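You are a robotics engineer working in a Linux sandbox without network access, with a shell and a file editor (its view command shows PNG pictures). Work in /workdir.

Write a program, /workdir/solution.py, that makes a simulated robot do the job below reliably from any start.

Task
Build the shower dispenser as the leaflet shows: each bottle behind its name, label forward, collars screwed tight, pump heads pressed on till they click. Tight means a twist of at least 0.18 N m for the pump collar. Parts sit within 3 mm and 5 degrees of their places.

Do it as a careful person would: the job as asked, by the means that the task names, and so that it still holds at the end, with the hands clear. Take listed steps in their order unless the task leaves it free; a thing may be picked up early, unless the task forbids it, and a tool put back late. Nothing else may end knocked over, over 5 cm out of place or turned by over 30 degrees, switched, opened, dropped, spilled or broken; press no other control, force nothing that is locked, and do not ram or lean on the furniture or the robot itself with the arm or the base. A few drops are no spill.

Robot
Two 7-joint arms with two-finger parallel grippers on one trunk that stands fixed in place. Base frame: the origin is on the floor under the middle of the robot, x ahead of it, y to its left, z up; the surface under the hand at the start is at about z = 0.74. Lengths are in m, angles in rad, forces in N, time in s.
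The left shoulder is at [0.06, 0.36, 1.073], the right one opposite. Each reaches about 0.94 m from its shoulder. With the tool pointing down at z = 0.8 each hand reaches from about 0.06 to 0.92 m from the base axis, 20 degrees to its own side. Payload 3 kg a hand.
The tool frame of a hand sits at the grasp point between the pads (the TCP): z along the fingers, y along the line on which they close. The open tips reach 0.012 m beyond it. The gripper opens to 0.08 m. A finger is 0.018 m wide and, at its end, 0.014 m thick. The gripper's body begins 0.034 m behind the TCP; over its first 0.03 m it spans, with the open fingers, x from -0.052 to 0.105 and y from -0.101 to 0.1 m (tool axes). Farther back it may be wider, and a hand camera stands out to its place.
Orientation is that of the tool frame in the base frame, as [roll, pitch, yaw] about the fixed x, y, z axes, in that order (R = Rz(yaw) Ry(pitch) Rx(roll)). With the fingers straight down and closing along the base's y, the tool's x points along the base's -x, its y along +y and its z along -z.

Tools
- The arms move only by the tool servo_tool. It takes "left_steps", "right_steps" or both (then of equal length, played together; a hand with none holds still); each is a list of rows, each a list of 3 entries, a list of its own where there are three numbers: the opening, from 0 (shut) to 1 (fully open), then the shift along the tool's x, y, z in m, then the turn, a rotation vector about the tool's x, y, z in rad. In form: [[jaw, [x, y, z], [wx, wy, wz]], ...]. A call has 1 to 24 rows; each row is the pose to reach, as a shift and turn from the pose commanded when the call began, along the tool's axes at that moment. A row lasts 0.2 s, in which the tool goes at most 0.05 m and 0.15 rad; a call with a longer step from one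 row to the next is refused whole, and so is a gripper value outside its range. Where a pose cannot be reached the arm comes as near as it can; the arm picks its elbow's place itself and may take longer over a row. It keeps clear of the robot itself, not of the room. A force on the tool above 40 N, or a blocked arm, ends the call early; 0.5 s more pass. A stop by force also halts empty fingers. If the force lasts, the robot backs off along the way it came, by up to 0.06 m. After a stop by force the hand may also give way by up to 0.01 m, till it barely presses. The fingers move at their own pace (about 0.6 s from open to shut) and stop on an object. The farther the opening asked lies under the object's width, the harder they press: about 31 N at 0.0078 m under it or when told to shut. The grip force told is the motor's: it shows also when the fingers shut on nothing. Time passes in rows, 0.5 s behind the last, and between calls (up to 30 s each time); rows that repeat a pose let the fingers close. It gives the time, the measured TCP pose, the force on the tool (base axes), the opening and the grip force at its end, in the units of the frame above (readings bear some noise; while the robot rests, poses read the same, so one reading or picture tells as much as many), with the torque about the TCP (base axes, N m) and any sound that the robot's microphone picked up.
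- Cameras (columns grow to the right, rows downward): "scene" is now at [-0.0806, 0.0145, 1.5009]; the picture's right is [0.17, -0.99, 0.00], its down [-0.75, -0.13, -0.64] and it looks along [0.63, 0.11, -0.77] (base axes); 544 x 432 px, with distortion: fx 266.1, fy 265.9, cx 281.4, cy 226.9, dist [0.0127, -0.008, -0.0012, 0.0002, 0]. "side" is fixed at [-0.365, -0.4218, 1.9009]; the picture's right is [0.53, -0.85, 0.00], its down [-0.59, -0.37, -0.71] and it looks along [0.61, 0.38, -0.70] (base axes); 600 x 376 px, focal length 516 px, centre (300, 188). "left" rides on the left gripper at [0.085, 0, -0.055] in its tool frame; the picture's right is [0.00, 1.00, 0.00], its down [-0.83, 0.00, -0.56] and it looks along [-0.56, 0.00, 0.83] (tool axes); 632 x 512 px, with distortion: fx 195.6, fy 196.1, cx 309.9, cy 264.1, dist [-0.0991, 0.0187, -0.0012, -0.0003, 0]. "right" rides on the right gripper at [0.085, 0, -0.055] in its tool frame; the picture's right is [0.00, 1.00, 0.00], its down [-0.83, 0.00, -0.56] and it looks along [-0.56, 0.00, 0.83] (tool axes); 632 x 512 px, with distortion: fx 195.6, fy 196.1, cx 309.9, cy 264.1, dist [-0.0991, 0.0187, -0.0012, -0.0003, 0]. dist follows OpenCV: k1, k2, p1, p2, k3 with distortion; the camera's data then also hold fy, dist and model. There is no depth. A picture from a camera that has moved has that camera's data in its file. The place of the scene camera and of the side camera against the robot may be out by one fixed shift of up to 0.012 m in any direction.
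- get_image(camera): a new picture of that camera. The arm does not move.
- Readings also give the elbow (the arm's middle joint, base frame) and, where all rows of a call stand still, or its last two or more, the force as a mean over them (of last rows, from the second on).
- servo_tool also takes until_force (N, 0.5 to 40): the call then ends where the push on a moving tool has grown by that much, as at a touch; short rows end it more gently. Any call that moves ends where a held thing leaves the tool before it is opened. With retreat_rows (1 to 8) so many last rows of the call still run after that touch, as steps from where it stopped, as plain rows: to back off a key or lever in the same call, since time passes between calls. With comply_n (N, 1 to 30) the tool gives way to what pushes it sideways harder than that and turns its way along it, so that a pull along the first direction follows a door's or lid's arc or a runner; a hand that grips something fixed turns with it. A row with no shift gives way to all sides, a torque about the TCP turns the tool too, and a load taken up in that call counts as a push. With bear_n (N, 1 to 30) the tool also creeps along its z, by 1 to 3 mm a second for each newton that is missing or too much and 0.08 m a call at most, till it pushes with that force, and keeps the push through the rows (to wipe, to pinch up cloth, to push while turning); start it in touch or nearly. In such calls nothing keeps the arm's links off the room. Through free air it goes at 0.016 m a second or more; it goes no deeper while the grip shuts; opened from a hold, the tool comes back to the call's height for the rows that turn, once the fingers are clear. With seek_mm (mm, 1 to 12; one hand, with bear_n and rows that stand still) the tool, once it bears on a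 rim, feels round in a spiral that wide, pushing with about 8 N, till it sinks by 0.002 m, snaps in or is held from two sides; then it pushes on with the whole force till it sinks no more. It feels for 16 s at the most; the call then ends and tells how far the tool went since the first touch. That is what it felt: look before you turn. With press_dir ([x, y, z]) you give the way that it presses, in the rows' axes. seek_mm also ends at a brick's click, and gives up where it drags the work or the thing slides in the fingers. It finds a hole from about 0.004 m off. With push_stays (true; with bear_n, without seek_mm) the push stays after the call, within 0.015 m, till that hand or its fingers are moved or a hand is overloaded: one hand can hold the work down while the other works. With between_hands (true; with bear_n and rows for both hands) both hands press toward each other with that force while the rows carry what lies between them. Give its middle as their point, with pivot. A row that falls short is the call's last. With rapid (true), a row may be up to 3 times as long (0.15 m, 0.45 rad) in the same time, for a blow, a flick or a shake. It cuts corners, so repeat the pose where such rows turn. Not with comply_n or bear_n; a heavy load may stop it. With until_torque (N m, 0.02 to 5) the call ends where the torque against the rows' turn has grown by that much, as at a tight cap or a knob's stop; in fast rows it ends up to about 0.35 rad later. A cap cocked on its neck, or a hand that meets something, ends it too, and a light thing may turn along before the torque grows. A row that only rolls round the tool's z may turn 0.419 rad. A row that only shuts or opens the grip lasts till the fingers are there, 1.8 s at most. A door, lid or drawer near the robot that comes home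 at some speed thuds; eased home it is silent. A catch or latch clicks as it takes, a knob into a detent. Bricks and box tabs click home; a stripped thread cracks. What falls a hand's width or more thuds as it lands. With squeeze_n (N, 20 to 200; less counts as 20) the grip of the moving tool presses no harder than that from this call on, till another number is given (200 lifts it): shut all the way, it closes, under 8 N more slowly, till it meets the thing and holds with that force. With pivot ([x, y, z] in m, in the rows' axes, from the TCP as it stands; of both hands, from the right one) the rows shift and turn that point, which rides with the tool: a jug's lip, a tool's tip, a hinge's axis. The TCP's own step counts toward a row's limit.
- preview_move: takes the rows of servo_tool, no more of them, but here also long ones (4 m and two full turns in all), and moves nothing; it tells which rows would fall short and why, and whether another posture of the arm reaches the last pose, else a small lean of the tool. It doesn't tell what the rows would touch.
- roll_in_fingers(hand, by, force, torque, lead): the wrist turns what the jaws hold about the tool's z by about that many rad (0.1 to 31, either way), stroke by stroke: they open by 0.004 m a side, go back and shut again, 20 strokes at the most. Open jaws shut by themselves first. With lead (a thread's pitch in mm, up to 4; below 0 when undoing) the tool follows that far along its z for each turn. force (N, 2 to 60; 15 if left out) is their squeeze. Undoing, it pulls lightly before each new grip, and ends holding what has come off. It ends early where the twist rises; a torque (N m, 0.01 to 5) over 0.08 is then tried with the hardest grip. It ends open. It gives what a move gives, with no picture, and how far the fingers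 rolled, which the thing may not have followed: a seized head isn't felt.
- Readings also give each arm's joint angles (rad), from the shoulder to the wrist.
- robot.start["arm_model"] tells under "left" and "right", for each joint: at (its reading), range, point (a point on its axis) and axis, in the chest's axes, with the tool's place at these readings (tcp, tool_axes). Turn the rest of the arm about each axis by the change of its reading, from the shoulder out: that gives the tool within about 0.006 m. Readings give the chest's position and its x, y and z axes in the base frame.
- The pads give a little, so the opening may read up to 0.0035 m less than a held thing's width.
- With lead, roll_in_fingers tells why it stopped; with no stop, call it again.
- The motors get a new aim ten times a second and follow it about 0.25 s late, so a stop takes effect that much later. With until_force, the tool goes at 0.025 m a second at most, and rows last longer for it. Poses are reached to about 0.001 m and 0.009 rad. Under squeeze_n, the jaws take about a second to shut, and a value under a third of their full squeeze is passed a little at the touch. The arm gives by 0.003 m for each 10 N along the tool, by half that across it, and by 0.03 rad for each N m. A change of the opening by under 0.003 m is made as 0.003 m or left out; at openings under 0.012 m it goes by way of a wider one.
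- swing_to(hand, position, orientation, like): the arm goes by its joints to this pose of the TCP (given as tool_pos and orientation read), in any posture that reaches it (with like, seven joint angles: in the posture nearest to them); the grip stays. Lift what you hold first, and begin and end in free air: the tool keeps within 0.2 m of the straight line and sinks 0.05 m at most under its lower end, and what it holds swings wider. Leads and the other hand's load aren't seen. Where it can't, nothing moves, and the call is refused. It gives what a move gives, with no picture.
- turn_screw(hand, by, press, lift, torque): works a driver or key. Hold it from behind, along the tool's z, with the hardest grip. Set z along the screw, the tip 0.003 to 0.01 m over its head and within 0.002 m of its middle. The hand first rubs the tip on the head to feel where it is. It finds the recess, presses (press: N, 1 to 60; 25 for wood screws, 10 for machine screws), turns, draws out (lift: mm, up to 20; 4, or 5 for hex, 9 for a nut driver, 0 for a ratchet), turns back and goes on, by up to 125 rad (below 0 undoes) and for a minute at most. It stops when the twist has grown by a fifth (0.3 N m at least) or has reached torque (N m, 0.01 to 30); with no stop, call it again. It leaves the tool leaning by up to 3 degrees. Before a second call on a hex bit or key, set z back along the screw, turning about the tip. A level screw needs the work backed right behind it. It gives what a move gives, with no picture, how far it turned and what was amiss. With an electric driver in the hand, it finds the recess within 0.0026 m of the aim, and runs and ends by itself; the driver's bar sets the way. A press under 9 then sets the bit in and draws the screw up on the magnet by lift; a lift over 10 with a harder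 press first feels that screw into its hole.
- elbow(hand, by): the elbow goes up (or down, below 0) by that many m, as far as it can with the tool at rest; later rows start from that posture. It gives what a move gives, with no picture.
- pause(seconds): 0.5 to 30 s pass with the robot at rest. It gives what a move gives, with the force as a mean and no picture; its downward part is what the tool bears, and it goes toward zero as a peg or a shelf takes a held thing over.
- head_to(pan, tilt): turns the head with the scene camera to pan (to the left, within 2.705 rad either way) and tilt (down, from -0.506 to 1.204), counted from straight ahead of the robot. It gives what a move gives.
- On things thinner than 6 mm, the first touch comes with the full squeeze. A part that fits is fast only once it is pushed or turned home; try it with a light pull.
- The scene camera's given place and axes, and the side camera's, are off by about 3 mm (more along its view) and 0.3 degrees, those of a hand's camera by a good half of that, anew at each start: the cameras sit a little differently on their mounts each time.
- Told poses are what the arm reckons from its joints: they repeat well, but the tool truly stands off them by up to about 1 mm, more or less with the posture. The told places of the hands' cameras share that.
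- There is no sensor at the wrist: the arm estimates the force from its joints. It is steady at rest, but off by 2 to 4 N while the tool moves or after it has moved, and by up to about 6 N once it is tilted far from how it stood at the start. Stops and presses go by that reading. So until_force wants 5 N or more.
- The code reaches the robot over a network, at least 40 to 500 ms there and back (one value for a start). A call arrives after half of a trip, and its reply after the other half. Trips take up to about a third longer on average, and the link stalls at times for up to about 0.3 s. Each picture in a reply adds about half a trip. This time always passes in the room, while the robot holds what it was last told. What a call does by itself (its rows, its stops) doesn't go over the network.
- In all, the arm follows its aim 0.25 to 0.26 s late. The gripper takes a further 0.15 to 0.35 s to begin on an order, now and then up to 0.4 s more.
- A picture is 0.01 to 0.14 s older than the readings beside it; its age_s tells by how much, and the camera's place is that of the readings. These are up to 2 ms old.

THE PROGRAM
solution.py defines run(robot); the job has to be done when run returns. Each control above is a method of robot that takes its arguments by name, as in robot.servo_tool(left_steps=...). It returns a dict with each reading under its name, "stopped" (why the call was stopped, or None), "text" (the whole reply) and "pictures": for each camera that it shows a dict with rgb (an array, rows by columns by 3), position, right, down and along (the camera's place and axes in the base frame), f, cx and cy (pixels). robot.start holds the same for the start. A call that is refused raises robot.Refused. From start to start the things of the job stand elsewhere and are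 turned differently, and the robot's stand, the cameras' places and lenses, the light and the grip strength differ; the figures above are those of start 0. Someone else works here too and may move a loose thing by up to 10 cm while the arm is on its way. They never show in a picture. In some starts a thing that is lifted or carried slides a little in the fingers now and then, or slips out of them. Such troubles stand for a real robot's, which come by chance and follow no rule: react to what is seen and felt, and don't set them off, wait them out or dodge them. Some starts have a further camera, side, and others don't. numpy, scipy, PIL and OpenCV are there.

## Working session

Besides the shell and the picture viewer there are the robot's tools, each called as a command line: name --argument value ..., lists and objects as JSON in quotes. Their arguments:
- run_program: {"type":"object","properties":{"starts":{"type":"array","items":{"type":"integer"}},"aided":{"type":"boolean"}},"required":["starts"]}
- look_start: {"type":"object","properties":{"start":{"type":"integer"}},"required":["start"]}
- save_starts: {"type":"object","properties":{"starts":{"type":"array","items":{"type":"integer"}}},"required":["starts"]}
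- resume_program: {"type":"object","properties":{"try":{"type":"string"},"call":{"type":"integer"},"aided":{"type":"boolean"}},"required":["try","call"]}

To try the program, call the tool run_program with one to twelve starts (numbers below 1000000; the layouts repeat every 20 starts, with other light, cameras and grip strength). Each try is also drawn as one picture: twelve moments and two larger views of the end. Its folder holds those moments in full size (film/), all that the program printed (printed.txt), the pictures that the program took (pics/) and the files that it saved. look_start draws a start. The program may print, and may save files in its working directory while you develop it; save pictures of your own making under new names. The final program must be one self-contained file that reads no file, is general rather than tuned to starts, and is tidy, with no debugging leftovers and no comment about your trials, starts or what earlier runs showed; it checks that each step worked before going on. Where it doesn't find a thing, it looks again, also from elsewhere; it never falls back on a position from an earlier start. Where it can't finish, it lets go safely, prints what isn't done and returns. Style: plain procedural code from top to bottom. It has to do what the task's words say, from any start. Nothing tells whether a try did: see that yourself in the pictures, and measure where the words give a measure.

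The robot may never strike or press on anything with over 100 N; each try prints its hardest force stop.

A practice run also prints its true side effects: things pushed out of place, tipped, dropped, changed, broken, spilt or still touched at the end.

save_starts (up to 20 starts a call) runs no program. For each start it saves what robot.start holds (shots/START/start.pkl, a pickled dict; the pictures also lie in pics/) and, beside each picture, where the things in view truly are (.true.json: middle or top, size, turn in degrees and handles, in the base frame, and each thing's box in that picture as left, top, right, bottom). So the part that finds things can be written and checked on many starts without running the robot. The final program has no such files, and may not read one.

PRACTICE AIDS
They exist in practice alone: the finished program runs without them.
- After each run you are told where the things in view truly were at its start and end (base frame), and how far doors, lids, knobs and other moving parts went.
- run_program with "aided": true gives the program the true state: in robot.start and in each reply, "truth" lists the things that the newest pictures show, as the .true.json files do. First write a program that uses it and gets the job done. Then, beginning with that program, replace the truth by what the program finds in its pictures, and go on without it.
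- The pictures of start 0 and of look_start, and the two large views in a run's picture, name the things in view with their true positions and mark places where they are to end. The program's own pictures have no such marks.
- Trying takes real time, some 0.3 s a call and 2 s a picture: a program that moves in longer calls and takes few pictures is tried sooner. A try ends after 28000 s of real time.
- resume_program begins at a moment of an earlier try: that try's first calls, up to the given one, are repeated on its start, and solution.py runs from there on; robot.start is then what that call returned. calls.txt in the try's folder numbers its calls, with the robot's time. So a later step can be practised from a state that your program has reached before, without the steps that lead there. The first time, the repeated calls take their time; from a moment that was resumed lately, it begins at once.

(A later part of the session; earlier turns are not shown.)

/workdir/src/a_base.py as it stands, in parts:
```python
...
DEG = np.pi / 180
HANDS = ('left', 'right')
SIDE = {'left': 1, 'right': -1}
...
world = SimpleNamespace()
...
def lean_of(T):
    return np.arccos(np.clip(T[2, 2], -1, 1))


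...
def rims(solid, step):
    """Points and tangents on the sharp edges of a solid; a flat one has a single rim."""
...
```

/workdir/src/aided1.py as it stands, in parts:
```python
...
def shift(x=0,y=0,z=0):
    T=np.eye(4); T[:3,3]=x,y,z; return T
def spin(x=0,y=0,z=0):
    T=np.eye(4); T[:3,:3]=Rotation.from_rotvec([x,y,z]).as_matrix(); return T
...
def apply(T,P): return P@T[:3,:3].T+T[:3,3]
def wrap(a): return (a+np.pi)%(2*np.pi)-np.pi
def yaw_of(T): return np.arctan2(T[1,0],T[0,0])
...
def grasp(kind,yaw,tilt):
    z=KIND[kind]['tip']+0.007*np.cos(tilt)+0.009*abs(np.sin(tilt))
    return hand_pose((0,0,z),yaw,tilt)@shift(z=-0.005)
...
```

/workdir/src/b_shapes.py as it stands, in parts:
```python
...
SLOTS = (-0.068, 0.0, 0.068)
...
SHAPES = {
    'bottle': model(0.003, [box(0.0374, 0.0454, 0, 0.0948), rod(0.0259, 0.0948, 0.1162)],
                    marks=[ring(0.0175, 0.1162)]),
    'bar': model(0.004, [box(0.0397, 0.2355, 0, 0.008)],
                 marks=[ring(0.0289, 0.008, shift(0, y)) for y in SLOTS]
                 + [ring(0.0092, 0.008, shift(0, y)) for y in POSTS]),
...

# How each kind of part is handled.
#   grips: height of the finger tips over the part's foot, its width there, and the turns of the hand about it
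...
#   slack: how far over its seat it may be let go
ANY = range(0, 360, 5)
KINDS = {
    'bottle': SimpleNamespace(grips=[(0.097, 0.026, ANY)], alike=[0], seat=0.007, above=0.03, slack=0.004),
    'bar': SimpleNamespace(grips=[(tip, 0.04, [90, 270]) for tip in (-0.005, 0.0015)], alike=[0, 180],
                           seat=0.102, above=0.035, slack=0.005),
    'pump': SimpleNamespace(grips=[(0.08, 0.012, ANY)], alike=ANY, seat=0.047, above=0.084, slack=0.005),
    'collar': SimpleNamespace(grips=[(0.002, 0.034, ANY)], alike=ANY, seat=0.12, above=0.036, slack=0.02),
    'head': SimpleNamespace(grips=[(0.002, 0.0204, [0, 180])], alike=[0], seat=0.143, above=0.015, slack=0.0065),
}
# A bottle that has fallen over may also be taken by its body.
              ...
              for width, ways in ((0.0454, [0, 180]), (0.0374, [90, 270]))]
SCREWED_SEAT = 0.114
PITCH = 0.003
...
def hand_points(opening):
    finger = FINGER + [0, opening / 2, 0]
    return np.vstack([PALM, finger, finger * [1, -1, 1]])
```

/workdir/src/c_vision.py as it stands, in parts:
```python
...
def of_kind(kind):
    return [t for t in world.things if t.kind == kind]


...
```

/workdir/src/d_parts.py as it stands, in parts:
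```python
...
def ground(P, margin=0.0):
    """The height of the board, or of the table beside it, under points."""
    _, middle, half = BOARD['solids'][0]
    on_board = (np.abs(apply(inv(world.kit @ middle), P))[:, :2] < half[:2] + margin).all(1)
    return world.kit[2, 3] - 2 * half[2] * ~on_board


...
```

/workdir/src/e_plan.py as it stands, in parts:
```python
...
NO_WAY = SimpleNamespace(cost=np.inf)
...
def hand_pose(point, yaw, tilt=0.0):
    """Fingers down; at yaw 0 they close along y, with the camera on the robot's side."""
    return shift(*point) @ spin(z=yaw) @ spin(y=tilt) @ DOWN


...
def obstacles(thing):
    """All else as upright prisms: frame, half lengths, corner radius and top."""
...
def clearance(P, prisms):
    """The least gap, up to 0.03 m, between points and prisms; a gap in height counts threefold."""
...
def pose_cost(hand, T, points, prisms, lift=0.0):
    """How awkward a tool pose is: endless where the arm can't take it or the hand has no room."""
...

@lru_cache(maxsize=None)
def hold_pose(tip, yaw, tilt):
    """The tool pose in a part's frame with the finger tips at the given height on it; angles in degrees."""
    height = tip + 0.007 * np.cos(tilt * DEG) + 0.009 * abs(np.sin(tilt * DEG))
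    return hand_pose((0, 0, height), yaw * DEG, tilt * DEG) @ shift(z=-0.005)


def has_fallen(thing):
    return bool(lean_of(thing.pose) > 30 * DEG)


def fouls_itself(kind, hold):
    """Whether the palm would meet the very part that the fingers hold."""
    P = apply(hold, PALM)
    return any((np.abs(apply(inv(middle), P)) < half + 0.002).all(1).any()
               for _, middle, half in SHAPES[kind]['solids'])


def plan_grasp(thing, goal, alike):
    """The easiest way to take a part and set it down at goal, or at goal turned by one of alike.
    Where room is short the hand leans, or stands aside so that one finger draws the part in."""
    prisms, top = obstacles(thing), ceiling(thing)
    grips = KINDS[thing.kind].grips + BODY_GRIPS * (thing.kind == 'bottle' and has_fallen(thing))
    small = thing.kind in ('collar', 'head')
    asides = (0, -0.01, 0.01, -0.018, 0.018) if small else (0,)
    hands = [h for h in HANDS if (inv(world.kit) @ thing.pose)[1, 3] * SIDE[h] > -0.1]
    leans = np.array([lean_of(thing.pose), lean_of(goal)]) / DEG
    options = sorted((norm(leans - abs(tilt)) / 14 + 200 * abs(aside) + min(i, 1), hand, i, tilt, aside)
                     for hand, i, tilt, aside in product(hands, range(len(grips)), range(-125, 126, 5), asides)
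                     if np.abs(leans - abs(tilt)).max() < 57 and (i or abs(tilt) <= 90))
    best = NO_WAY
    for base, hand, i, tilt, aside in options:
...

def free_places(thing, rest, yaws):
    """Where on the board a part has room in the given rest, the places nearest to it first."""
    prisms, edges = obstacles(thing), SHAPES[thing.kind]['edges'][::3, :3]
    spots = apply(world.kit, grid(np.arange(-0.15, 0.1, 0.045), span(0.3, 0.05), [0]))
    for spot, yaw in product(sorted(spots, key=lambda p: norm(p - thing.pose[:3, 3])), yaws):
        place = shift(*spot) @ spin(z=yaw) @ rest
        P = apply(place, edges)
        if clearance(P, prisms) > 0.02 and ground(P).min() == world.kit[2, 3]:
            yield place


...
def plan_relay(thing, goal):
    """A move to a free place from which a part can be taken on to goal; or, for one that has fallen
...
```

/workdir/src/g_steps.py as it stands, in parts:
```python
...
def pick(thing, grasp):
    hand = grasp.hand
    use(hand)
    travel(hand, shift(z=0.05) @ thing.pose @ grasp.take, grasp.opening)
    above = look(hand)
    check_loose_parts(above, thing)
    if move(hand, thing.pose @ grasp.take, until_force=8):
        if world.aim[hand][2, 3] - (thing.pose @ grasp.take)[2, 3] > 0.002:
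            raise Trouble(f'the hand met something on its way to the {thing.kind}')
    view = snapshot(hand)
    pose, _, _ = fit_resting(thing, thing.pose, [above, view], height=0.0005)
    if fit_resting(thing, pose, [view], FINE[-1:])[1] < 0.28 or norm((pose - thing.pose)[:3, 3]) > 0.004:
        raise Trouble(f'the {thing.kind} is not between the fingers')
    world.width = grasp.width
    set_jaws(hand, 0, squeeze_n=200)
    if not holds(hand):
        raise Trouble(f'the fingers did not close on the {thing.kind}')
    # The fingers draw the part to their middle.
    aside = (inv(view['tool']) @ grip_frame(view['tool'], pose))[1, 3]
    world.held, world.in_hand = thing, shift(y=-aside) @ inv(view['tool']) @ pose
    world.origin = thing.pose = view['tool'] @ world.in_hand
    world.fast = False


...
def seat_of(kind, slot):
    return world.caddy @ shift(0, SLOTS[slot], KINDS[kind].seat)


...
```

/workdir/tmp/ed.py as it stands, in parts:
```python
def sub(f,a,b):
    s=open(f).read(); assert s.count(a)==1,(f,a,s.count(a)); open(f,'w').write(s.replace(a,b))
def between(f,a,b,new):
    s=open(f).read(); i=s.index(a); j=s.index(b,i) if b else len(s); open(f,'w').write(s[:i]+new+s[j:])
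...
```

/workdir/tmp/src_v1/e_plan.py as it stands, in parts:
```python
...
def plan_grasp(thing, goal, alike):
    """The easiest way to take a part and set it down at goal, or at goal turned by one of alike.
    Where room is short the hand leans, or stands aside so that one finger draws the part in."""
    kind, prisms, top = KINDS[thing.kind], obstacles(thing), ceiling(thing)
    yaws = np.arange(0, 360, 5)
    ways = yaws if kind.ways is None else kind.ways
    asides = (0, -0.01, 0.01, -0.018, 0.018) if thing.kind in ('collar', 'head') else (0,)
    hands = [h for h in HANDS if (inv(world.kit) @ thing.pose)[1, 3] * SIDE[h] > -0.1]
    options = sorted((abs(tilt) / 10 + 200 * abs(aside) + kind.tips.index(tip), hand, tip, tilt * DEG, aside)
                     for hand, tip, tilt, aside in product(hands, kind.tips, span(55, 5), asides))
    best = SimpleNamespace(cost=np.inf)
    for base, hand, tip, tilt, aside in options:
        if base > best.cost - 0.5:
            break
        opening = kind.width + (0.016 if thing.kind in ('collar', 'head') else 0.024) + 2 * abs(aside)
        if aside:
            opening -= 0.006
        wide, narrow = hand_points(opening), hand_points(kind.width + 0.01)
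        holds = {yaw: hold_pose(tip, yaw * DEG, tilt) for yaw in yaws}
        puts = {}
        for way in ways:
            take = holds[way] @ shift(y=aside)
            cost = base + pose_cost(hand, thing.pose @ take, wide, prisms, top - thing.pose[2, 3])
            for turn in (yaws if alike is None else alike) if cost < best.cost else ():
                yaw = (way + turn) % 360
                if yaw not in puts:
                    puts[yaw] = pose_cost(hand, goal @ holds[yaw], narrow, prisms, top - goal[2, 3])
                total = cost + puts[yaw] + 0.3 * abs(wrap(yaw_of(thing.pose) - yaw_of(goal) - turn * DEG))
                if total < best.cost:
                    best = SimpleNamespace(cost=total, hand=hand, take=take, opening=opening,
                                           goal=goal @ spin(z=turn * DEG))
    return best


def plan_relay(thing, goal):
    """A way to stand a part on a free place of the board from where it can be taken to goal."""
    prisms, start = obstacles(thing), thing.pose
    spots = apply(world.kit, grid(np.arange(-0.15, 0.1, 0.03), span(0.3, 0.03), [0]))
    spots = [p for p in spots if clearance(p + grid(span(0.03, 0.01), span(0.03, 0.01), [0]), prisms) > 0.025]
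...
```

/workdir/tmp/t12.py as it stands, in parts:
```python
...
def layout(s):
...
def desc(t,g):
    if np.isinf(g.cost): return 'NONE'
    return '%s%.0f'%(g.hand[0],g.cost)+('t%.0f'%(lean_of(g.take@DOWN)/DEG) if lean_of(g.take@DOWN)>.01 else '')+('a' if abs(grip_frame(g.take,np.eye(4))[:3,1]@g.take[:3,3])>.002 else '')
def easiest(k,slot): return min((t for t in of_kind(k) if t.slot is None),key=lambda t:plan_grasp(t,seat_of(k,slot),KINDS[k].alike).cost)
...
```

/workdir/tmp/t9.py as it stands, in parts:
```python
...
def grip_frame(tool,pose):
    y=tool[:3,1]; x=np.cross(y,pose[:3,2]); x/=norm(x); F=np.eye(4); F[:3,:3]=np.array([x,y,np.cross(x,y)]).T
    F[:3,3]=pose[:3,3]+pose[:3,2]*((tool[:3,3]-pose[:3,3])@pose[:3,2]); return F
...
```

```bash
cd /workdir && cat src/dev.py && cat tmp/ed.py tmp/h.py tmp/t12.py tmp/sum.py tmp/logs.py
```

```text
# ================================================================ development wrapper
import pickle, time, traceback, functools
np.set_printoptions(precision=1, suppress=True, linewidth=220)
LOG = []
LOGF = open('log.txt', 'w')
DEV = SimpleNamespace(truth=None, calls=0, depth=0, tq='', cpu=time.process_time())
NAME = {'bottle': 'bottle', 'bar': 'locking bar', 'pump': 'dispenser pump', 'collar': 'pump collar', 'head': 'pump head'}


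def say(*a):
    t = world.reply['time'] if hasattr(world, 'reply') else 0
    print('%4.0f #%d' % (t, DEV.calls), ' ' * DEV.depth, *a, file=LOGF)
    LOGF.flush()


def rel(T):
    if T is None:
        return 'None'
    R = inv(world.kit) @ T
    return '(%.1f %.1f %.1f y%.0f l%.1f)' % (*(R[:3, 3] * 1000), yaw_of(R) / DEG, lean_of(R) / DEG)


def off(thing):
    if DEV.truth is None or thing.pose is None:
        return ''
    c = []
    for e in DEV.truth:
        if NAME[thing.kind] in e['name'] and 'foot_top_z' in e:
            T = shift(e['centre'][0], e['centre'][1], e['foot_top_z'][0]) @ spin(z=(e['yaw'] + 90) * DEG)
            c.append((T @ shift(0.0085) if thing.kind == 'head' else T, e))
    if not c:
        return 'no truth'
    T, e = min(c, key=lambda x: norm(x[0][:3, 3] - thing.pose[:3, 3]))
    return 'err %s y%.0f true tilt %s' % ((thing.pose - T)[:3, 3] * 1000, wrap(yaw_of(thing.pose) - yaw_of(T)) / DEG, e['tilt'])


class Spy:
    def __init__(self, robot):
        self.robot, self.start, self.Refused = robot, robot.start, robot.Refused

    def __getattr__(self, name):
        def call(**kw):
            r = getattr(self.robot, name)(**kw)
            DEV.calls += 1
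            if 'truth' in r and r.get('pictures'):
                DEV.truth = r['truth']
            LOG.append(dict(call=name, n=DEV.calls, kw={k: v for k, v in kw.items() if 'steps' not in k},
                            r={k: v for k, v in r.items() if k not in ('truth', 'pictures', 'text')}))
            if name == 'get_image':
                p = dict(r['pictures'][kw['camera']])
                p['png'] = cv2.imencode('.webp', p.pop('rgb'), [cv2.IMWRITE_WEBP_QUALITY, 101])[1] if False else cv2.imencode('.png', p.pop('rgb'), [cv2.IMWRITE_PNG_COMPRESSION, 3])[1]
                DEV.pic = p
            if r.get('heard'):
                say('HEARD', r['heard'])
            if r.get('stopped') and 'as much as was asked' not in r['stopped']:
                say('STOP', r['stopped'])
            for k in r if name != 'elbow' else ():
                if not k.startswith(('left_', 'right_', 'chest', 'head ', 'stopped', 'time', 'text', 'truth', 'pictures', 'taken', 'heard', 'stops so', 'hardest')) and 'allow a turn' not in k:
                    say('NOTE', k, str(r[k])[:100])
            if 'until_torque' in kw and r['stopped']:
                DEV.tq = r['stopped'][11:17]
            return r
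        return call


def _init(self, message):
    Exception.__init__(self, message)
    say('TROUBLE', message)
Trouble.__init__ = _init


def hook(name, after=None, before=None):
    inner = globals()[name]
    @functools.wraps(inner)
    def outer(*a, **k):
        if before:
            before(*a, **k)
        out = inner(*a, **k)
        if after:
            after(out, *a, **k)
        return out
    globals()[name] = outer


def _snap(view, hand):
    LOG.append(dict(tag=traceback.extract_stack()[-5].name + '/' + traceback.extract_stack()[-3].name, hand=hand, pic=DEV.pic, T=view['tool'].copy(), opening=view['opening'], truth=DEV.truth,
                    n=DEV.calls, time=world.reply['time'], kit=world.kit, caddy=getattr(world, 'caddy', None), mount=dict(world.mount), bias=dict(world.bias), origin=getattr(world, 'origin', None),
                    things=[dict(vars(t)) for t in world.things], held=[t is world.held for t in world.things], in_hand=getattr(world, 'in_hand', None)))


def gdesc(g):
    if np.isinf(g.cost):
        return 'NONE'
    return '%s cost %.1f tilt %.0f yaw %.0f open %.0f' % (g.hand, g.cost, lean_of(g.take @ DOWN) / DEG, yaw_of(g.take @ DOWN) / DEG, g.opening * 1000)


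hook('snapshot', _snap)
hook('find_kit', lambda out, v: say('kit', None if out is None else (out[:3, 3] * 1000, round(yaw_of(out) / DEG, 2))))
hook('calibrate', lambda out, h, v, s: say('calibrated', h, out[:3, 3] * 1000, round(yaw_of(out) / DEG, 2)))
hook('survey', lambda out: [say('found', t.kind, rel(t.pose), t.hue and round(t.hue, 2), round(t.label_weight, 1), off(t)) for t in world.things])
hook('install', lambda out, t, s, b=None: say('INSTALLED' if out else 'NOT YET', t.kind, rel(t.pose), off(t), 'cpu %.0f' % (time.process_time() - DEV.cpu)), lambda t, s, b=None: say('== install', t.kind, s, rel(t.pose)))
hook('pick', lambda out, t, g: say('picked', 'open %.1f' % (reading(g.hand, 'opening') * 1000), reading(g.hand, 'grip_force')), lambda t, g: say('pick', gdesc(g), rel(g.goal)))
hook('check_loose_parts', lambda out, v, t: say('hover', rel(t.pose), off(t)))
def _held(out, t, v):
    d = untwist(inv(t.pose) @ out)
    say('held change', d[:3] * 1000, d[3:] / DEG, off(SimpleNamespace(kind=t.kind, pose=out)))
hook('fit_held', _held)
hook('seat_over', lambda out, b, g, v: say('seat', rel(out), 'base', off(b)))
hook('lower', lambda out, t, h, g, b: say('lowered dz %.1f' % ((world.aim[h] @ world.in_hand - out)[2, 3] * 1000), reading(h, 'contact_force')))
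hook('press_down', lambda out, h, d: say('pressed', reading(h, 'contact_force'), rel(world.aim[h])))
hook('see_at', lambda out, t, g, v: say('seen', rel(t.pose), '%.2f' % DEV.sup, off(t)))
hook('stroke', lambda out, h, p, lo, hi, s: (say('stroke %.0f squeeze %d twist %.2f' % ((hi - lo) / DEG, s, out), DEV.tq), setattr(DEV, 'tq', '')))
hook('locate', lambda out, ts, v, c, r: DEV.miss and say('locate', ts[0].kind, [rel(t.pose) for t in DEV.miss]), lambda ts, v, c, r: setattr(DEV, 'miss', [t for t in ts if t.pose is None]))
hook('is_fast', lambda out, h: DEV.was or say('NOTE PULL', out, DEV.sup), lambda h: setattr(DEV, 'was', world.fast))
hook('lose', lambda out, t, p: say('LOSE', t.kind))
hook('plan_relay', lambda out, t, g: say('RELAY', rel(out.goal)))
_fit = fit
def fit(*a, **k):
    out = _fit(*a, **k)
    DEV.fit = out
    return out
hook('follow_caddy', lambda out, v: say('caddy', rel(world.caddy), '%.2f %.2f %.2f' % (yaw_of(inv(world.kit) @ world.caddy) / DEG, *DEV.fit[1:]), 'LOST' if out is None else ''))
hook('fit_seated', lambda out, t, s, v: setattr(DEV, 'sup', out[1]))
_run = run


def run(robot):
    try:
        _run(Spy(robot))
    except Exception as error:
        traceback.print_exc(file=LOGF)
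        print('CRASH', repr(error)[:100])
    say('END cpu %.0f' % (time.process_time() - DEV.cpu))
    pickle.dump(LOG, open('log.pkl', 'wb'))
def sub(f,a,b):
    s=open(f).read(); assert s.count(a)==1,(f,a,s.count(a)); open(f,'w').write(s.replace(a,b))
def between(f,a,b,new):
    s=open(f).read(); i=s.index(a); j=s.index(b,i) if b else len(s); open(f,'w').write(s[:i]+new+s[j:])
A,B,C,D,E,F,G=['/workdir/src/'+n+'.py' for n in('a_base','b_shapes','c_vision','d_parts','e_plan','f_move','g_steps')]
V='/workdir/src/dev.py'
import sys,os,pickle,time,glob
os.environ.setdefault('OPENBLAS_NUM_THREADS','1')
sys.path[:0]=['/workdir/tmp']
from logs import load,pic,mont
for f in sorted(glob.glob('/workdir/src/[a-z]_*.py')): exec(compile(open(f).read(),f,'exec'),globals())
cv2.setNumThreads(1)
np.set_printoptions(precision=2,suppress=True,linewidth=200)
def mk(e):
    p=pic(e); v=make_view(p,e['hand'],e['T'],e['opening']); v['rgb']=p['rgb']; v['tag']=e['tag']; return v
def kit_true(L):
    C=[t for e in L if 'pic' in e for t in e['truth'] if t['name']=='locking bar'][0]['centre']; return shift(C[0]+.14,C[1],.752)
def told(L): return {h:[inv(e['T'])@camera_pose(e['pic']) for e in L if 'pic' in e and e['hand']==h][0] for h in HANDS}
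def draw(v,Es,crop=None,scale=3,pad=12):
    uvs=[pixels(v,apply(inv(camera_of(v)),E[:,:3])) for E in Es]; uv=np.vstack(uvs)
    if crop is None: crop=np.r_[np.maximum(uv.min(0)-pad,0),np.minimum(uv.max(0)+pad,[632,512])].astype(int)
    x0,y0,x1,y1=crop; im=cv2.resize(v['rgb'][y0:y1,x0:x1],None,fx=scale,fy=scale,interpolation=cv2.INTER_CUBIC)
    for uv,col in zip(uvs,[(255,0,0),(0,255,255),(255,255,0),(0,255,0),(255,0,255)]*9):
        for p in (uv-[x0,y0]+0.5)*scale-0.5: cv2.circle(im,(int(round(p[0])),int(round(p[1]))),1 if scale>1.5 else 0,col,-1)
    return im[::-1,::-1]
NAME={'bottle':'bottle','bar':'locking bar','pump':'dispenser pump','collar':'pump collar','head':'pump head'}
def true_things(truth):
    out=[]
    for e in truth:
        for k,n in NAME.items():
            if n in e['name']:
                T=shift(e['centre'][0],e['centre'][1],e['foot_top_z'][0])@spin(z=(e['yaw']+90)*DEG)
                out.append(SimpleNamespace(kind=k,name=e['name'],pose=T@shift(0.0085) if k=='head' else T,tilt=e['tilt']))
    return out
def restore(e):
    """world as it was at a logged picture; gives the view (aligned)"""
    world.kit=e['kit']; world.caddy=e.get('caddy',e['kit']); world.mount=dict(e['mount']); world.things=[SimpleNamespace(**t) for t in e['things']]
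    world.held=next((t for t,h in zip(world.things,e['held']) if h),None); world.in_hand=e['in_hand']; world.busy=e['hand']
    v=mk(e)
    if world.held: world.held.pose=v['tool']@world.in_hand
    if world.kit is not None: align(v)
    if world.held: world.held.pose=v['tool']@world.in_hand
    return v
def at(L,n): return next(e for e in L if 'pic' in e and e['n']==n)
from h import *
import json
def layout(s):
    tj=json.load(open(glob.glob(f'/workdir/shots/{s}/pics/*scene.true.json')[0])); al={}
    for f in glob.glob(f'/workdir/shots/{s}/pics/*.true.json'):
        tj=json.load(open(f)); tj=tj if isinstance(tj,list) else tj[[k for k in tj if isinstance(tj[k],list)][0]]
        for t in tj:
            if 'foot_top_z' in t: al[t['name'],tuple(t['centre'])]=t
    T=true_things(al.values())
    for t in T: t.slot=None; t.hue=None; t.last_seen=None
    world.things=T; C=of_kind('bar')[0].pose; world.kit=world.caddy=shift(C[0,3]+.14,C[1,3],.752); world.busy='left'; world.held=None
def desc(t,g):
    if np.isinf(g.cost): return 'NONE'
    return '%s%.0f'%(g.hand[0],g.cost)+('t%.0f'%(lean_of(g.take@DOWN)/DEG) if lean_of(g.take@DOWN)>.01 else '')+('a' if abs(grip_frame(g.take,np.eye(4))[:3,1]@g.take[:3,3])>.002 else '')
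def easiest(k,slot): return min((t for t in of_kind(k) if t.slot is None),key=lambda t:plan_grasp(t,seat_of(k,slot),KINDS[k].alike).cost)
if __name__=='__main__':
  for s in range(20):
    layout(s); out=[]; t0=time.time()
    def do(t,slot):
        goal=world.kit@shift(0,SLOTS[slot],KINDS[t.kind].seat); g=plan_grasp(t,goal,KINDS[t.kind].alike); world.busy=getattr(g,'hand','right'); out.append(desc(t,g) if np.isfinite(g.cost) else 'RELAY:'+desc(t,plan_relay(t,goal))); t.pose=goal; t.slot=slot
    for i,n in enumerate(('gel','cond','sham')): do([t for t in world.things if n in t.name][0],i)
    do(of_kind('bar')[0],1)
    for k in('pump','collar','head'):
        out.append('|')
        for slot in(2,1,0):
            do(easiest(k,slot),slot)
            if k=='head': h,T=plan_press(in_slot(k,slot).pose[:3,3]+[0,0,.034]); out[-1]+='/'+h[0]; world.busy=h
            if k=='collar':
                h,lo,hi=plan_strokes(in_slot(k,slot)); world.busy=h; out[-1]+='/%s%.0f'%(h[0],(hi-lo)/DEG); in_slot(k,slot).pose[2,3]-=.006
    print(s,world.kit[:2,3],*out,'%.0fs'%(time.time()-t0),flush=True)
import sys,glob,re
import numpy as np
for d in sorted(sum([glob.glob('/workdir/runs/'+p) for p in sys.argv[1:]],[])):
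    try: lines=open(d+'/log.txt').read().splitlines()
    except: continue
    print('=====',d.split('/')[-1],lines[-1].strip()[:60])
    cur='';tw=[];tilt=[];clicks=0
    for l in lines:
        if '== install' in l: cur=' '.join(l.split('== install ')[1].split()[:2])
        m=re.search(r'twist (-?[\d.]+) (\S*)',l)
        if m and 'stroke' in l: tw.append(m.group(1).replace('0.','.')+('*' if m.group(2) else ''))
        elif tw and 'seen' in l: print('    tw',cur,' '.join(tw)); tw=[]
        if 'HEARD' in l and 'snap' in l: clicks+=1; continue
        if any(k in l for k in('TROUBLE','NOTE','HEARD','LOSE','RELAY','NOT YET','LOST','Error','Traceback')): print('  [%s]'%cur,l.strip()[:150])
        if 'locate' in l and cur and l.count("'")==2: print('  [%s]'%cur,l.strip()[:150])
        m=re.search(r'held change \[(.*?)\] \[(.*?)\]',l)
        if m:
            a,b=[np.array(x.split(),float) for x in m.groups()]
            if np.linalg.norm(a)>1.5 or np.linalg.norm(b)>3: print('  [%s]'%cur,l.strip()[:150])
        m=re.search(r'INSTALLED (\w+).*true tilt (\d+)',l)
        if m and int(m.group(2))>1: print('  [%s]'%cur,l.strip()[:150])
    print('    clicks',clicks)
import pickle,cv2,numpy as np,glob
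def load(run):
    f=glob.glob(f'/workdir/runs/{run}/log.pkl')[0]
    return pickle.load(open(f,'rb'))
def pic(e):
    p=dict(e['pic'])
    if 'png' in p: p['rgb']=cv2.imdecode(p['png'],1)
    return p
def mont(ims,cols,out,names=None,scale=1):
    ims=[cv2.resize(np.ascontiguousarray(i),None,fx=scale,fy=scale,interpolation=cv2.INTER_CUBIC) for i in ims]
    for i,n in zip(ims,names or []): cv2.putText(i,n,(3,13),0,0.45,(255,255,0),1)
    H=max(i.shape[0] for i in ims); W=max(i.shape[1] for i in ims)
    ims=[cv2.copyMakeBorder(i,0,H-i.shape[0],0,W-i.shape[1],0) for i in ims]
    while len(ims)%cols: ims.append(np.zeros_like(ims[0]))
    cv2.imwrite(out,np.vstack([np.hstack(ims[i:i+cols]) for i in range(0,len(ims),cols)])[:,:,::-1])
```

View /workdir/start0/pics/000_scene.png

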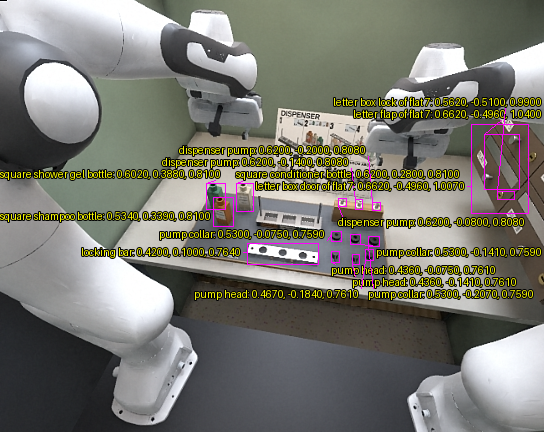

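```bash
cd /workdir && cp -r src tmp/src_v4 && cat > tmp/t30.py <<'EOF'
from t12 import *
kind=sys.argv[1]; N=int(sys.argv[2]); rng=np.random.default_rng(int(sys.argv[3]))
if len(sys.argv)>4: exec(sys.argv[4])
def seat(t,slot,k=None):
    t.pose=world.kit@shift(0,SLOTS[slot],KINDS[t.kind].seat-(.006 if t.kind=='collar' else 0)); t.slot=slot
def stage(kind):
    if kind=='bottle': return
    for i,n in enumerate(('gel','cond','sham')): seat([t for t in world.things if n in t.name][0],i)
    if kind=='bar': return
    seat(of_kind('bar')[0],1)
    for k in('pump','collar','head'):
        if k==kind: return
        for i,t in enumerate(of_kind(k)): seat(t,i)
def free(t,pose):
    P=apply(pose,np.vstack([rims(s,.002)[:,:3] for s in SHAPES[t.kind]['solids']]))
    return clearance(P,obstacles(t))>.002
bad=0;rel=0;n=0
for i in range(N):
    s=i%20; layout(s); 
    t=of_kind(kind)[rng.integers(len(of_kind(kind)))]
    stage(kind)
    for _ in range(300):
        a,r=rng.uniform(0,6.28),rng.uniform(.03,.1)
        pose=shift(r*np.cos(a),r*np.sin(a))@t.pose@spin(z=rng.uniform(-.5,.5))
        if kind!='bar': pose[2,3]=ground(pose[None,:3,3])[0]
        if free(t,pose) and (kind=='bar' or np.ptp(ground(apply(pose,SHAPES[kind]['edges'][:,:3]*.7)))==0): break
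    else: continue
    t.pose=pose; R=inv(world.kit)@pose; out=[]; n+=1
    try:
        for slot in ((0,1,2) if kind=='bottle' else (1,) if kind=='bar' else (2,1,0)):
            u=[x for x in world.things if ('gel','cond','sham')[slot] in x.name][0] if kind=='bottle' else easiest(kind,slot)
            goal=seat_of(kind,slot); g=plan_grasp(u,goal,KINDS[kind].alike)
            if g is NO_WAY: rel+=1; out.append('RELAY:'+desc(u,plan_relay(u,goal)))
            else: out.append(desc(u,g))
            seat(u,slot)
    except Trouble as e:
        bad+=1; print(s,(R[:3,3]*1000).round(),round(yaw_of(R)/DEG),*out,e,u is t,flush=True)
print(kind,'n',n,'bad',bad,'relays',rel)
EOF
cd tmp && (timeout 550 python3 t30.py head 100 1 > o1.txt 2>&1 &  timeout 550 python3 t30.py head 100 1 "KINDS['head'].grips=[(0.002,0.0204,[w+d for w in (0,180) for d in (0,-15,15,-30,30)])]" > o2.txt 2>&1; wait); cat o1.txt; echo; cat o2.txt
```

```text
7 [-207. -316.  -12.] 81 r1 r1 there is no room to take the head True
9 [ -60. -378.  -12.] 22 r2 r2 there is no room to take the head True
13 [ -63. -107.    0.] -108 r3t10 r1 there is no room to take the head True
1 [-198. -137.  -12.] 8 r4t10 r4 there is no room to take the head True
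7 [-202. -286.  -12.] 16 r1 r2 there is no room to take the head True
10 [-101. -367.  -12.] 11 r6t25 r2t5 there is no room to take the head True
14 [-171. -363.  -12.] 1 r2 r2 there is no room to take the head True
18 [ -42. -313.    0.] -79 r1 r1 there is no room to take the head True
12 [ -73. -159.    0.] -51 r1 r1 there is no room to take the head True
16 [ -86. -106.    0.] 89 r9t20a r2t10 there is no room to take the head True
18 [ -36. -252.    0.] -95 r1 r1 there is no room to take the head True
17 [-176. -368.  -12.] 22 r1 r2 there is no room to take the head True
head n 100 bad 12 relays 12

7 [-207. -316.  -12.] 81 r1 r1 there is no room to take the head True
9 [ -60. -378.  -12.] 22 r2 r2 there is no room to take the head True
1 [-198. -137.  -12.] 8 r4t10 r4 there is no room to take the head True
10 [-101. -367.  -12.] 11 r5t20 r5t5 there is no room to take the head True
14 [-171. -363.  -12.] 1 r2 r2 there is no room to take the head True
18 [ -36. -252.    0.] -95 r1 r1 there is no room to take the head True
head n 100 bad 6 relays 6
```

```bash
cd /workdir && ls runs | tail -40; ls runs/027_*101* ; grep -h -B1 -A3 "LOSE" runs/02[0-7]*/log.txt | grep -E "LOSE|locate|== install|pick" | cut -c1-140 | head -70
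```

```text
019_start45
019_start46
019_start47
019_start48
020_start42
020_start49
020_start50
020_start51
020_start52
020_start53
021_start53
022_start62
022_start69
022_start70
022_start71
022_start72
022_start73
023_start80
023_start82
023_start84
023_start86
023_start89
023_start90
023_start91
023_start92
023_start93
023_start94
024_start94
025_start94
026_start94
027_start101
027_start103
027_start105
027_start107
027_start110
027_start95
027_start96
027_start97
027_start98
027_start99
calls.txt
film
film.png
log.pkl
log.txt
pics
printed.txt
solution.py
  85 #42  LOSE bottle
  94 #49  locate bottle ['(-11.1 313.0 0.1 y151 l0.1)']
 100 #52  == install bottle 0 (-11.1 313.0 0.1 y151 l0.1)
 113 #62  LOSE bottle
 122 #69  locate bottle ['(39.0 167.3 17.8 y148 l89.2)']
 131 #72  == install bottle 2 (-40.0 250.4 0.2 y-0 l0.1)
 147 #84  LOSE bottle
 156 #91  locate bottle ['(-0.7 205.8 15.6 y13 l88.4)']
 166 #94  == install bottle 2 (-0.7 205.8 15.6 y13 l88.4)
 135 #80  LOSE bottle
 144 #87  locate bottle ['None']
 204 #107  locate bottle ['(12.5 278.3 0.2 y8 l0.4)', '(-0.1 -68.7 6.9 y0 l0.1)', '(0.1 0.4 7.4 y0 l0.1)']
 204 #107  locate bar ['(-140.1 0.1 7.8 y0 l0.2)']
 151 #81  LOSE bottle
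 161 #88  locate bottle ['(-24.0 278.2 18.4 y-125 l90.3)']
 171 #91  == install bottle 2 (-24.0 278.2 18.4 y-125 l90.3)
  83 #38  LOSE bottle
  94 #45  locate bottle ['(105.8 289.7 21.4 y108 l89.0)']
 103 #48  == install bottle 1 (60.4 180.3 0.1 y0 l0.2)
 135 #83  LOSE bottle
 144 #90  locate bottle ['(-78.5 246.7 17.6 y-52 l89.7)']
 153 #93  == install bottle 2 (-78.5 246.7 17.6 y-52 l89.7)
 118 #62  LOSE bottle
 127 #69  locate bottle ['(41.3 193.4 18.0 y140 l89.3)']
 136 #72  == install bottle 2 (-40.0 250.4 0.3 y-0 l0.2)
  85 #42  LOSE bottle
  97 #49  locate bottle ['(100.2 286.8 -0.1 y-50 l0.2)']
 103 #52  == install bottle 0 (100.2 286.8 -0.1 y-50 l0.2)
  70 #38  LOSE bottle
  79 #45  locate bottle ['(78.9 252.1 16.2 y-15 l88.3)']
  88 #48  == install bottle 1 (60.4 180.0 -0.0 y0 l0.3)
 170 #100  LOSE bottle
 179 #108  locate bottle ['(46.4 226.1 19.8 y-67 l88.7)']
 189 #111  == install bottle 0 (46.4 226.1 19.8 y-67 l88.7)
 222 #122  LOSE bottle
 233 #130  locate bottle ['(-18.1 269.5 23.3 y-9 l92.2)']
 242 #133  == install bottle 0 (-18.1 269.5 23.3 y-9 l92.2)
 126 #60  LOSE bottle
 138 #67  locate bottle ['(87.6 202.2 17.4 y21 l89.2)']
 148 #70  == install bottle 2 (-39.9 250.4 0.2 y-0 l0.1)
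 263 #181  pick right cost 4.2 tilt 20 yaw 15 open 50 (-0.3 68.2 120.0 y25 l0.0)
 276 #185  LOSE collar
 287 #194  locate collar ['(9.7 -262.4 -0.0 y0 l0.0)']
 101 #55  LOSE bottle
 111 #63  locate bottle ['(72.4 177.9 0.0 y171 l0.2)']
 116 #66  == install bottle 1 (72.4 177.9 0.0 y171 l0.2)
 133 #78  LOSE bottle
 143 #86  locate bottle ['(73.4 177.1 0.1 y173 l0.1)']
 148 #89  == install bottle 1 (73.4 177.1 0.1 y173 l0.1)
 167 #101  LOSE bottle
 177 #108  locate bottle ['(74.2 176.4 0.0 y171 l0.1)']
 182 #111  == install bottle 1 (74.2 176.4 0.0 y171 l0.1)
 385 #254  pick right cost 6.2 tilt 15 yaw 25 open 50 (-0.2 68.2 120.0 y20 l0.0)
 401 #258  LOSE collar
 413 #267  locate collar ['(-68.8 -97.3 -0.0 y-0 l0.0)']
 984 #623  LOSE head
 996 #633  LOSE head
 996 #633  locate head ['None']
1028 #653  locate bottle ['(-0.8 69.5 6.6 y-1 l0.6)', '(0.5 -67.3 6.9 y-2 l0.4)', '(0.6 0.6 7.3 y-0 l0.2)']
1028 #653  locate bar ['(0.2 0.3 101.8 y-0 l0.4)']
1097 #681  LOSE head
1097 #681  locate head ['None']
1129 #701  locate bottle ['(-0.8 69.5 6.6 y-1 l0.6)', '(0.5 -67.3 6.9 y-2 l0.4)', '(0.6 0.6 7.3 y-0 l0.2)']
1129 #701  locate bar ['(0.2 0.3 101.8 y-0 l0.4)']
1201 #730  LOSE head
1201 #730  locate head ['None']
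1232 #750  locate bottle ['(-0.8 69.5 6.6 y-1 l0.6)', '(0.5 -67.3 6.9 y-2 l0.4)', '(0.6 0.6 7.3 y-0 l0.2)']
1232 #750  locate bar ['(0.2 0.3 101.8 y-0 l0.4)']
1305 #778  LOSE head
1305 #778  locate head ['None']
```

```bash
cd /workdir && for d in runs/0*; do [ -f $d/log.txt ] && grep -q "has been moved\|not quite" $d/log.txt && { echo "== $d"; grep -B5 -A4 -m1 "has been moved\|not quite" $d/log.txt | grep -E "install|locate|LOSE|TROUBLE" | cut -c1-120; }; done | head -120; grep -il "someone\|moved" runs/*/printed.txt | head
```

```text
== runs/014_start2
 296 #180  == install collar 2 (-21.2 -324.2 0.0 y-0 l0.1)
 311 #184  LOSE collar
 311 #184  TROUBLE a part has been moved
 323 #192  locate collar ['(-72.2 -298.8 -0.0 y-0 l0.0)']
== runs/018_start41
 262 #182  == install bar 1 (-138.9 -0.8 7.9 y0 l0.2)
 280 #197  TROUBLE the caddy has been moved
 291 #204  == install bar 1 (-140.3 -0.4 7.5 y-0 l1.2)
 291 #204  TROUBLE there is no way to take the bar
 293 #205  == install bar 1 (-140.3 -0.4 7.5 y-0 l1.2)
 293 #205  TROUBLE there is no way to take the bar
== runs/018_start43
 349 #238  == install bar 1 (-142.9 -2.8 8.2 y-0 l0.7)
 376 #254  TROUBLE the caddy has been moved
 388 #261  == install bar 1 (-143.7 -2.9 8.2 y-0 l1.0)
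== runs/018_start45
 211 #133  TROUBLE the caddy has been moved
 222 #139  == install bar 1 (-140.7 -0.1 8.1 y-0 l0.3)
 222 #139  TROUBLE there is no way to take the bar
 224 #140  == install bar 1 (-140.7 -0.1 8.1 y-0 l0.3)
 224 #140  TROUBLE there is no way to take the bar
== runs/019_start46
 847 #472  TROUBLE the hand met something on its way to the head
 854 #477  == install head 0 (-126.8 -322.3 0.0 y37 l0.0)
 860 #481  LOSE head
 860 #481  TROUBLE a part has been moved
 873 #489  locate head ['(-1.3 -74.9 135.2 y-5 l0.0)']
 878 #492  == install head 0 (-1.3 -74.9 135.2 y-5 l0.0)
== runs/023_start82
 263 #181  == install collar 2 (-21.3 -324.3 -0.1 y0 l0.1)
 276 #185  LOSE collar
 276 #185  TROUBLE a part has been moved
 287 #194  locate collar ['(9.7 -262.4 -0.0 y0 l0.0)']
 291 #197  == install collar 2 (-30.1 -175.2 -0.1 y0 l0.1)
== runs/023_start90
 385 #254  == install collar 2 (-30.1 -175.2 -0.1 y-0 l0.1)
 401 #258  LOSE collar
 401 #258  TROUBLE a part has been moved
 413 #267  locate collar ['(-68.8 -97.3 -0.0 y-0 l0.0)']
 418 #270  == install collar 2 (-68.8 -97.3 -0.0 y-0 l0.0)
== runs/027_start101
 664 #399  == install head 2 (-115.3 -175.2 -0.0 y0 l0.1)
 672 #404  LOSE head
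 672 #404  TROUBLE a part has been moved
 683 #412  locate head ['(-28.2 -187.5 0.0 y-1 l0.0)']
 690 #415  == install head 2 (-115.4 -241.0 0.0 y1 l0.0)
== runs/027_start110
 871 #441  == install head 1 (-115.3 -175.2 -0.1 y0 l0.0)
 881 #447  LOSE head
 881 #447  TROUBLE a part has been moved
 894 #455  locate head ['(-133.6 -250.4 -0.0 y20 l0.1)']
 902 #458  == install head 1 (-133.6 -250.4 -0.0 y20 l0.1)
runs/018_start43/printed.txt
```

```bash
cd /workdir/tmp && python3 - <<'EOF'
from ed import *
sub(B,"""    'head': SimpleNamespace(grips=[(0.002, 0.0204, [0, 180])], alike=[0], seat=0.143, above=0.015, slack=0.0065),
""","""    'head': SimpleNamespace(grips=[(0.002, 0.0204, ways) for ways in ([0, 180], PAST_SPOUT)], alike=[0],
                            seat=0.143, above=0.015, slack=0.0065),
""")
sub(B,"""ANY = range(0, 360, 5)
""","""ANY = range(0, 360, 5)
PAST_SPOUT = [way + turn for way in (0, 180) for turn in (-10, 10, -20, 20, -28, 28)]
""")
sub('t30.py',"rng.uniform(.03,.1)","rng.uniform(.045,.1)")
EOF
(timeout 560 python3 t30.py collar 100 2 > o1.txt 2>&1 &  timeout 560 python3 t30.py bottle 100 2 > o2.txt 2>&1; wait); cat o1.txt; echo; cat o2.txt
```

```text
1 [  10. -143.    0.] -17 r5t10 r4 there is no room to take the collar True
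10 [ -65. -362.  -12.] -7 r6t15 r3t5 there is no room to take the collar True
11 [  17. -187.    0.] -17 r4t10 r2 there is no room to take the collar True
19 [  14. -228.    0.] -21 r6t10 r4 there is no room to take the collar True
0 [  17. -261.    0.] -28 r3t5 r2 there is no room to take the collar True
1 [  46. -135.    0.] -26 r5t10 r4 there is no room to take the collar True
4 [  22. -190.    0.] -20 r3t15 r2t5 there is no room to take the collar True

bottle n 100 bad 0 relays 1
```

```bash
cd /workdir/tmp && (timeout 560 python3 t30.py bar 100 2 > o1.txt 2>&1 &  timeout 560 python3 t30.py head 200 2 > o2.txt 2>&1; wait); cat o1.txt | tail -30; echo; cat o2.txt
```

```text
7 [-83.  41.   8.] -1 there is no room to take the bar True
10 [-77.  20.   8.] -8 there is no room to take the bar True
11 [-89.  30.   8.] 7 there is no room to take the bar True
16 [-81. -10.   8.] -14 there is no room to take the bar True
17 [-89. -16.   8.] 1 there is no room to take the bar True
18 [-77. -11.   8.] 10 there is no room to take the bar True
19 [-64.  22.   8.] 0 there is no room to take the bar True
5 [-75.  62.   8.] 11 there is no room to take the bar True
18 [-91.  -9.   8.] -4 there is no room to take the bar True
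0 [-85.  71.   8.] -1 there is no room to take the bar True
9 [-94.  61.   8.] 2 there is no room to take the bar True
12 [-86.  41.   8.] 5 there is no room to take the bar True
14 [-84.  -6.   8.] -14 there is no room to take the bar True
16 [-78.  51.   8.] -5 there is no room to take the bar True
2 [-99.  57.   8.] 22 there is no room to take the bar True
7 [-64. -55.   8.] -6 there is no room to take the bar True
11 [-73.  68.   8.] 8 there is no room to take the bar True
15 [-82. -24.   8.] 3 there is no room to take the bar True
1 [-80.  -3.   8.] 0 there is no room to take the bar True
11 [-56. -24.   8.] 2 there is no room to take the bar True
13 [-88.   3.   8.] -7 there is no room to take the bar True
14 [-77.  52.   8.] -7 there is no room to take the bar True
18 [-67. -24.   8.] -5 there is no room to take the bar True
19 [-84. -78.   8.] 2 there is no room to take the bar True
bar n 100 bad 24 relays 24

9 [-136. -374.  -12.] 23 r2 r2 there is no room to take the head True
12 [-201. -228.  -12.] -20 r1 r1 there is no room to take the head True
2 [ -40. -360.  -12.] 17 r4t20 r3t15 there is no room to take the head True
3 [ -22. -143.    0.] 7 r2 r1 there is no room to take the head True
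4 [-200. -277.  -12.] 19 r3t15 r2t5 there is no room to take the head True
5 [-200. -201.  -12.] -5 r1 r1 there is no room to take the head True
7 [ -69. -362.  -12.] 113 r1 r1 there is no room to take the head True
17 [-132. -369.  -12.] 0 r1 r2 there is no room to take the head True
2 [-129. -381.  -12.] 8 r4t20 r3t15 there is no room to take the head True
1 [-116. -372.  -12.] 20 r3t10 r3 there is no room to take the head True
9 [ -31. -182.    0.] -87 r1 r2 there is no room to take the head True
10 [ -24. -357.  -12.] -2 r6t20 r5t5 there is no room to take the head True
15 [-163. -368.  -12.] -8 r1 r1 there is no room to take the head True
16 [-198. -302.  -12.] 2 r5t20 r4t10 there is no room to take the head True
5 [-184. -366.  -12.] -23 r1 r1 there is no room to take the head True
10 [-155. -370.  -12.] 11 r6t20 r5t5 there is no room to take the head True
12 [-200. -129.  -12.] 25 r1 r2 there is no room to take the head True
17 [-155. -375.  -12.] -22 r1 r2 there is no room to take the head True
0 [-198. -226.  -12.] 3 r3 r3 there is no room to take the head True
18 [-205. -327.  -12.] -93 r1 r1 there is no room to take the head True
head n 200 bad 20 relays 22
```

```bash
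cd /workdir/tmp && python3 - <<'EOF'
from ed import *
between(B,"# How each kind of part is handled.","SCREWED_SEAT =",'''
def grip(tip, width, ways, spare=0.024, ahead=0.0, across=0.0):
    """A way to hold a part: the height of the finger tips over its foot, its width there, the turns of the
    hand about it in degrees, how much wider the jaws open, and how far off its axis they take it."""
    return SimpleNamespace(spot=(ahead, across, tip), width=width, ways=ways, spare=spare)


ANY = range(0, 360, 5)
PAST_SPOUT = [way + turn for way in (0, 180) for turn in (0, -10, 10, -20, 20, -28, 28)]

# The first grip of a kind is the best; the others serve where room is short, the bar's last one by two holes.
GRIPS = {
    'bottle': [grip(0.097, 0.026, ANY)],
    'bar': [grip(tip, 0.04, [90, 270]) for tip in (-0.005, 0.0015)]
           + [grip(0.001, 0.0454, [0, 180], 0.009, across=0.034)],
    'pump': [grip(0.08, 0.012, ANY)],
    'collar': [grip(0.002, 0.034, ANY, 0.016), grip(0.004, 0.034, ANY, 0.016, ahead=-0.006)],
    'head': [grip(0.002, 0.0204, ways, 0.016) for ways in ([0, 180], PAST_SPOUT)]
            + [grip(0.005, 0.0204, PAST_SPOUT, 0.016, ahead=-0.005)],
}
# A bottle that has fallen over may also be taken by its body.
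BODY_GRIPS = [grip(tip, width, ways) for tip in (0.07, 0.04, 0.012)
              for width, ways in ((0.0454, [0, 180]), (0.0374, [90, 270]))]

# alike: turns after which the part looks the same
# seat: height of its foot in the dispenser, over the board
# above: how far over its seat it is lined up
# slack: how far over its seat it may be let go
KINDS = {
    'bottle': SimpleNamespace(alike=[0], seat=0.007, above=0.03, slack=0.004),
    'bar': SimpleNamespace(alike=[0, 180], seat=0.102, above=0.035, slack=0.005),
    'pump': SimpleNamespace(alike=ANY, seat=0.047, above=0.084, slack=0.005),
    'collar': SimpleNamespace(alike=ANY, seat=0.12, above=0.036, slack=0.02),
    'head': SimpleNamespace(alike=[0], seat=0.143, above=0.015, slack=0.0065),
}
''')
between(E,"@lru_cache","def has_fallen",'''@lru_cache(maxsize=None)
def hold_pose(spot, yaw, tilt):
    """The tool pose in a part's frame with the finger tips at a grip's spot; angles in degrees."""
    rise = 0.007 * np.cos(tilt * DEG) + 0.009 * abs(np.sin(tilt * DEG))
    return spin(z=yaw * DEG) @ hand_pose(np.add(spot, (0, 0, rise)), 0, tilt * DEG) @ shift(z=-0.005)


''')
sub(E,"grips = KINDS[thing.kind].grips + BODY","grips = GRIPS[thing.kind] + BODY")
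between(E,"    small = thing.kind in ('collar', 'head')","def free_places",'''    asides = (0, -0.01, 0.01, -0.018, 0.018) if thing.kind in ('collar', 'head') else (0,)
    hands = [h for h in HANDS if (inv(world.kit) @ thing.pose)[1, 3] * SIDE[h] > -0.1]
    leans = np.array([lean_of(thing.pose), lean_of(goal)]) / DEG
    drawbacks = [min(i, 1) + 8 * any(g.spot[:2]) for i, g in enumerate(grips)]
    options = sorted((norm(leans - abs(tilt)) / 14 + 200 * abs(aside) + drawbacks[i], hand, i, tilt, aside)
                     for hand, i, tilt, aside in product(hands, range(len(grips)), range(-125, 126, 5), asides)
                     if np.abs(leans - abs(tilt)).max() < 57 and (i or abs(tilt) <= 90))
    best = NO_WAY
    for base, hand, i, tilt, aside in options:
        if base > best.cost - 0.5:
            break
        spot, width, ways = grips[i].spot, grips[i].width, grips[i].ways
        if i and fouls_itself(thing.kind, hold_pose(spot, ways[0], tilt)):
            continue
        opening = width + (0.01 + 2 * abs(aside) if aside else grips[i].spare)
        wide, narrow = hand_points(opening), hand_points(width + 0.01)
        puts = {}
        for way in ways:
            take = hold_pose(spot, way, tilt) @ shift(y=aside)
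            cost = base + pose_cost(hand, thing.pose @ take, wide, prisms, top - thing.pose[2, 3])
            for turn in alike if cost < best.cost else ():
                yaw = (way + turn) % 360
                if yaw not in puts:
                    puts[yaw] = pose_cost(hand, goal @ hold_pose(spot, yaw, tilt), narrow, prisms, top - goal[2, 3])
                total = cost + puts[yaw] + 0.3 * abs(wrap(yaw_of(thing.pose) - yaw_of(goal) - turn * DEG))
                if total < best.cost:
                    best = SimpleNamespace(cost=total, hand=hand, take=take, width=width, opening=opening,
                                           across=spot[1], goal=goal @ spin(z=turn * DEG))
    return best


''')
sub(E,"    rise = 0.007","    height = 0.007")
sub(E,"(0, 0, rise)","(0, 0, height)")
sub(G,"grip_frame(view['tool'], pose))[1, 3]\n","grip_frame(view['tool'], pose))[1, 3] + grasp.across\n")
sub('t30.py',"        if free(t,pose) and","        if pose[2,3]>.75 and free(t,pose) and")
sub('t30.py',"obstacles(t))>.002","obstacles(t))>.005")
EOF
grep -n "hold_pose\|\.grips" ../src/[a-z]_*.py ../src/dev.py inj_topple.py | cut -c1-150
(timeout 560 python3 t30.py bar 80 2 > o1.txt 2>&1 &  timeout 560 python3 t30.py collar 60 2 > o2.txt 2>&1; wait); cat o1.txt | tail -30; echo; cat o2.txt; cat inj_topple.py
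```

```text
../src/e_plan.py:123:def hold_pose(spot, yaw, tilt):
../src/e_plan.py:157:        if i and fouls_itself(thing.kind, hold_pose(spot, ways[0], tilt)):
../src/e_plan.py:163:            take = hold_pose(spot, way, tilt) @ shift(y=aside)
../src/e_plan.py:168:                    puts[yaw] = pose_cost(hand, goal @ hold_pose(spot, yaw, tilt), narrow, prisms, top - goal[2, 3])
bar n 80 bad 0 relays 15

1 [  10. -143.    0.] -17 r5t10 r4 there is no room to take the collar True
11 [  21. -145.    0.] 7 r4t10 r2 there is no room to take the collar True
16 [   9. -184.    0.] 6 r4t20 r18t10a there is no room to take the collar True
18 [  15. -147.    0.] -26 r1 r1 there is no room to take the collar True

# ---- practice: topple one bottle, then stop once the bottles are in
_pick = pick
def pick(thing, grasp):
    _pick(thing, grasp)
    if not hasattr(DEV, 'rng'):
        DEV.rng = np.random.default_rng(int(world.robot.start['left_tool_pos'][0] * 1e4)); DEV.k = DEV.rng.integers(3)
    DEV.k -= 1
    if DEV.k == -1:
        h = grasp.hand
        rise(h, 0.035, 0.016); T0 = world.aim[h]
        a = DEV.rng.uniform(-np.pi, np.pi)
        T1 = shift(*T0[:3, 3]) @ spin(z=DEV.rng.uniform(-.5, .5)) @ spin(0.5 * np.cos(a) * 0.5, 0.55 * np.sign(np.sin(a))) @ shift(*-T0[:3, 3]) @ T0
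        move(h, T1, step=0.02); set_jaws(h, 0.06); rise(h, 0.06); move(h, shift(z=0.06) @ T0, 0)
        raise Trouble('INJECTED drop')
def build(undone):
    persist(install_bottles, survey())
    undone.remove('bottles')
```

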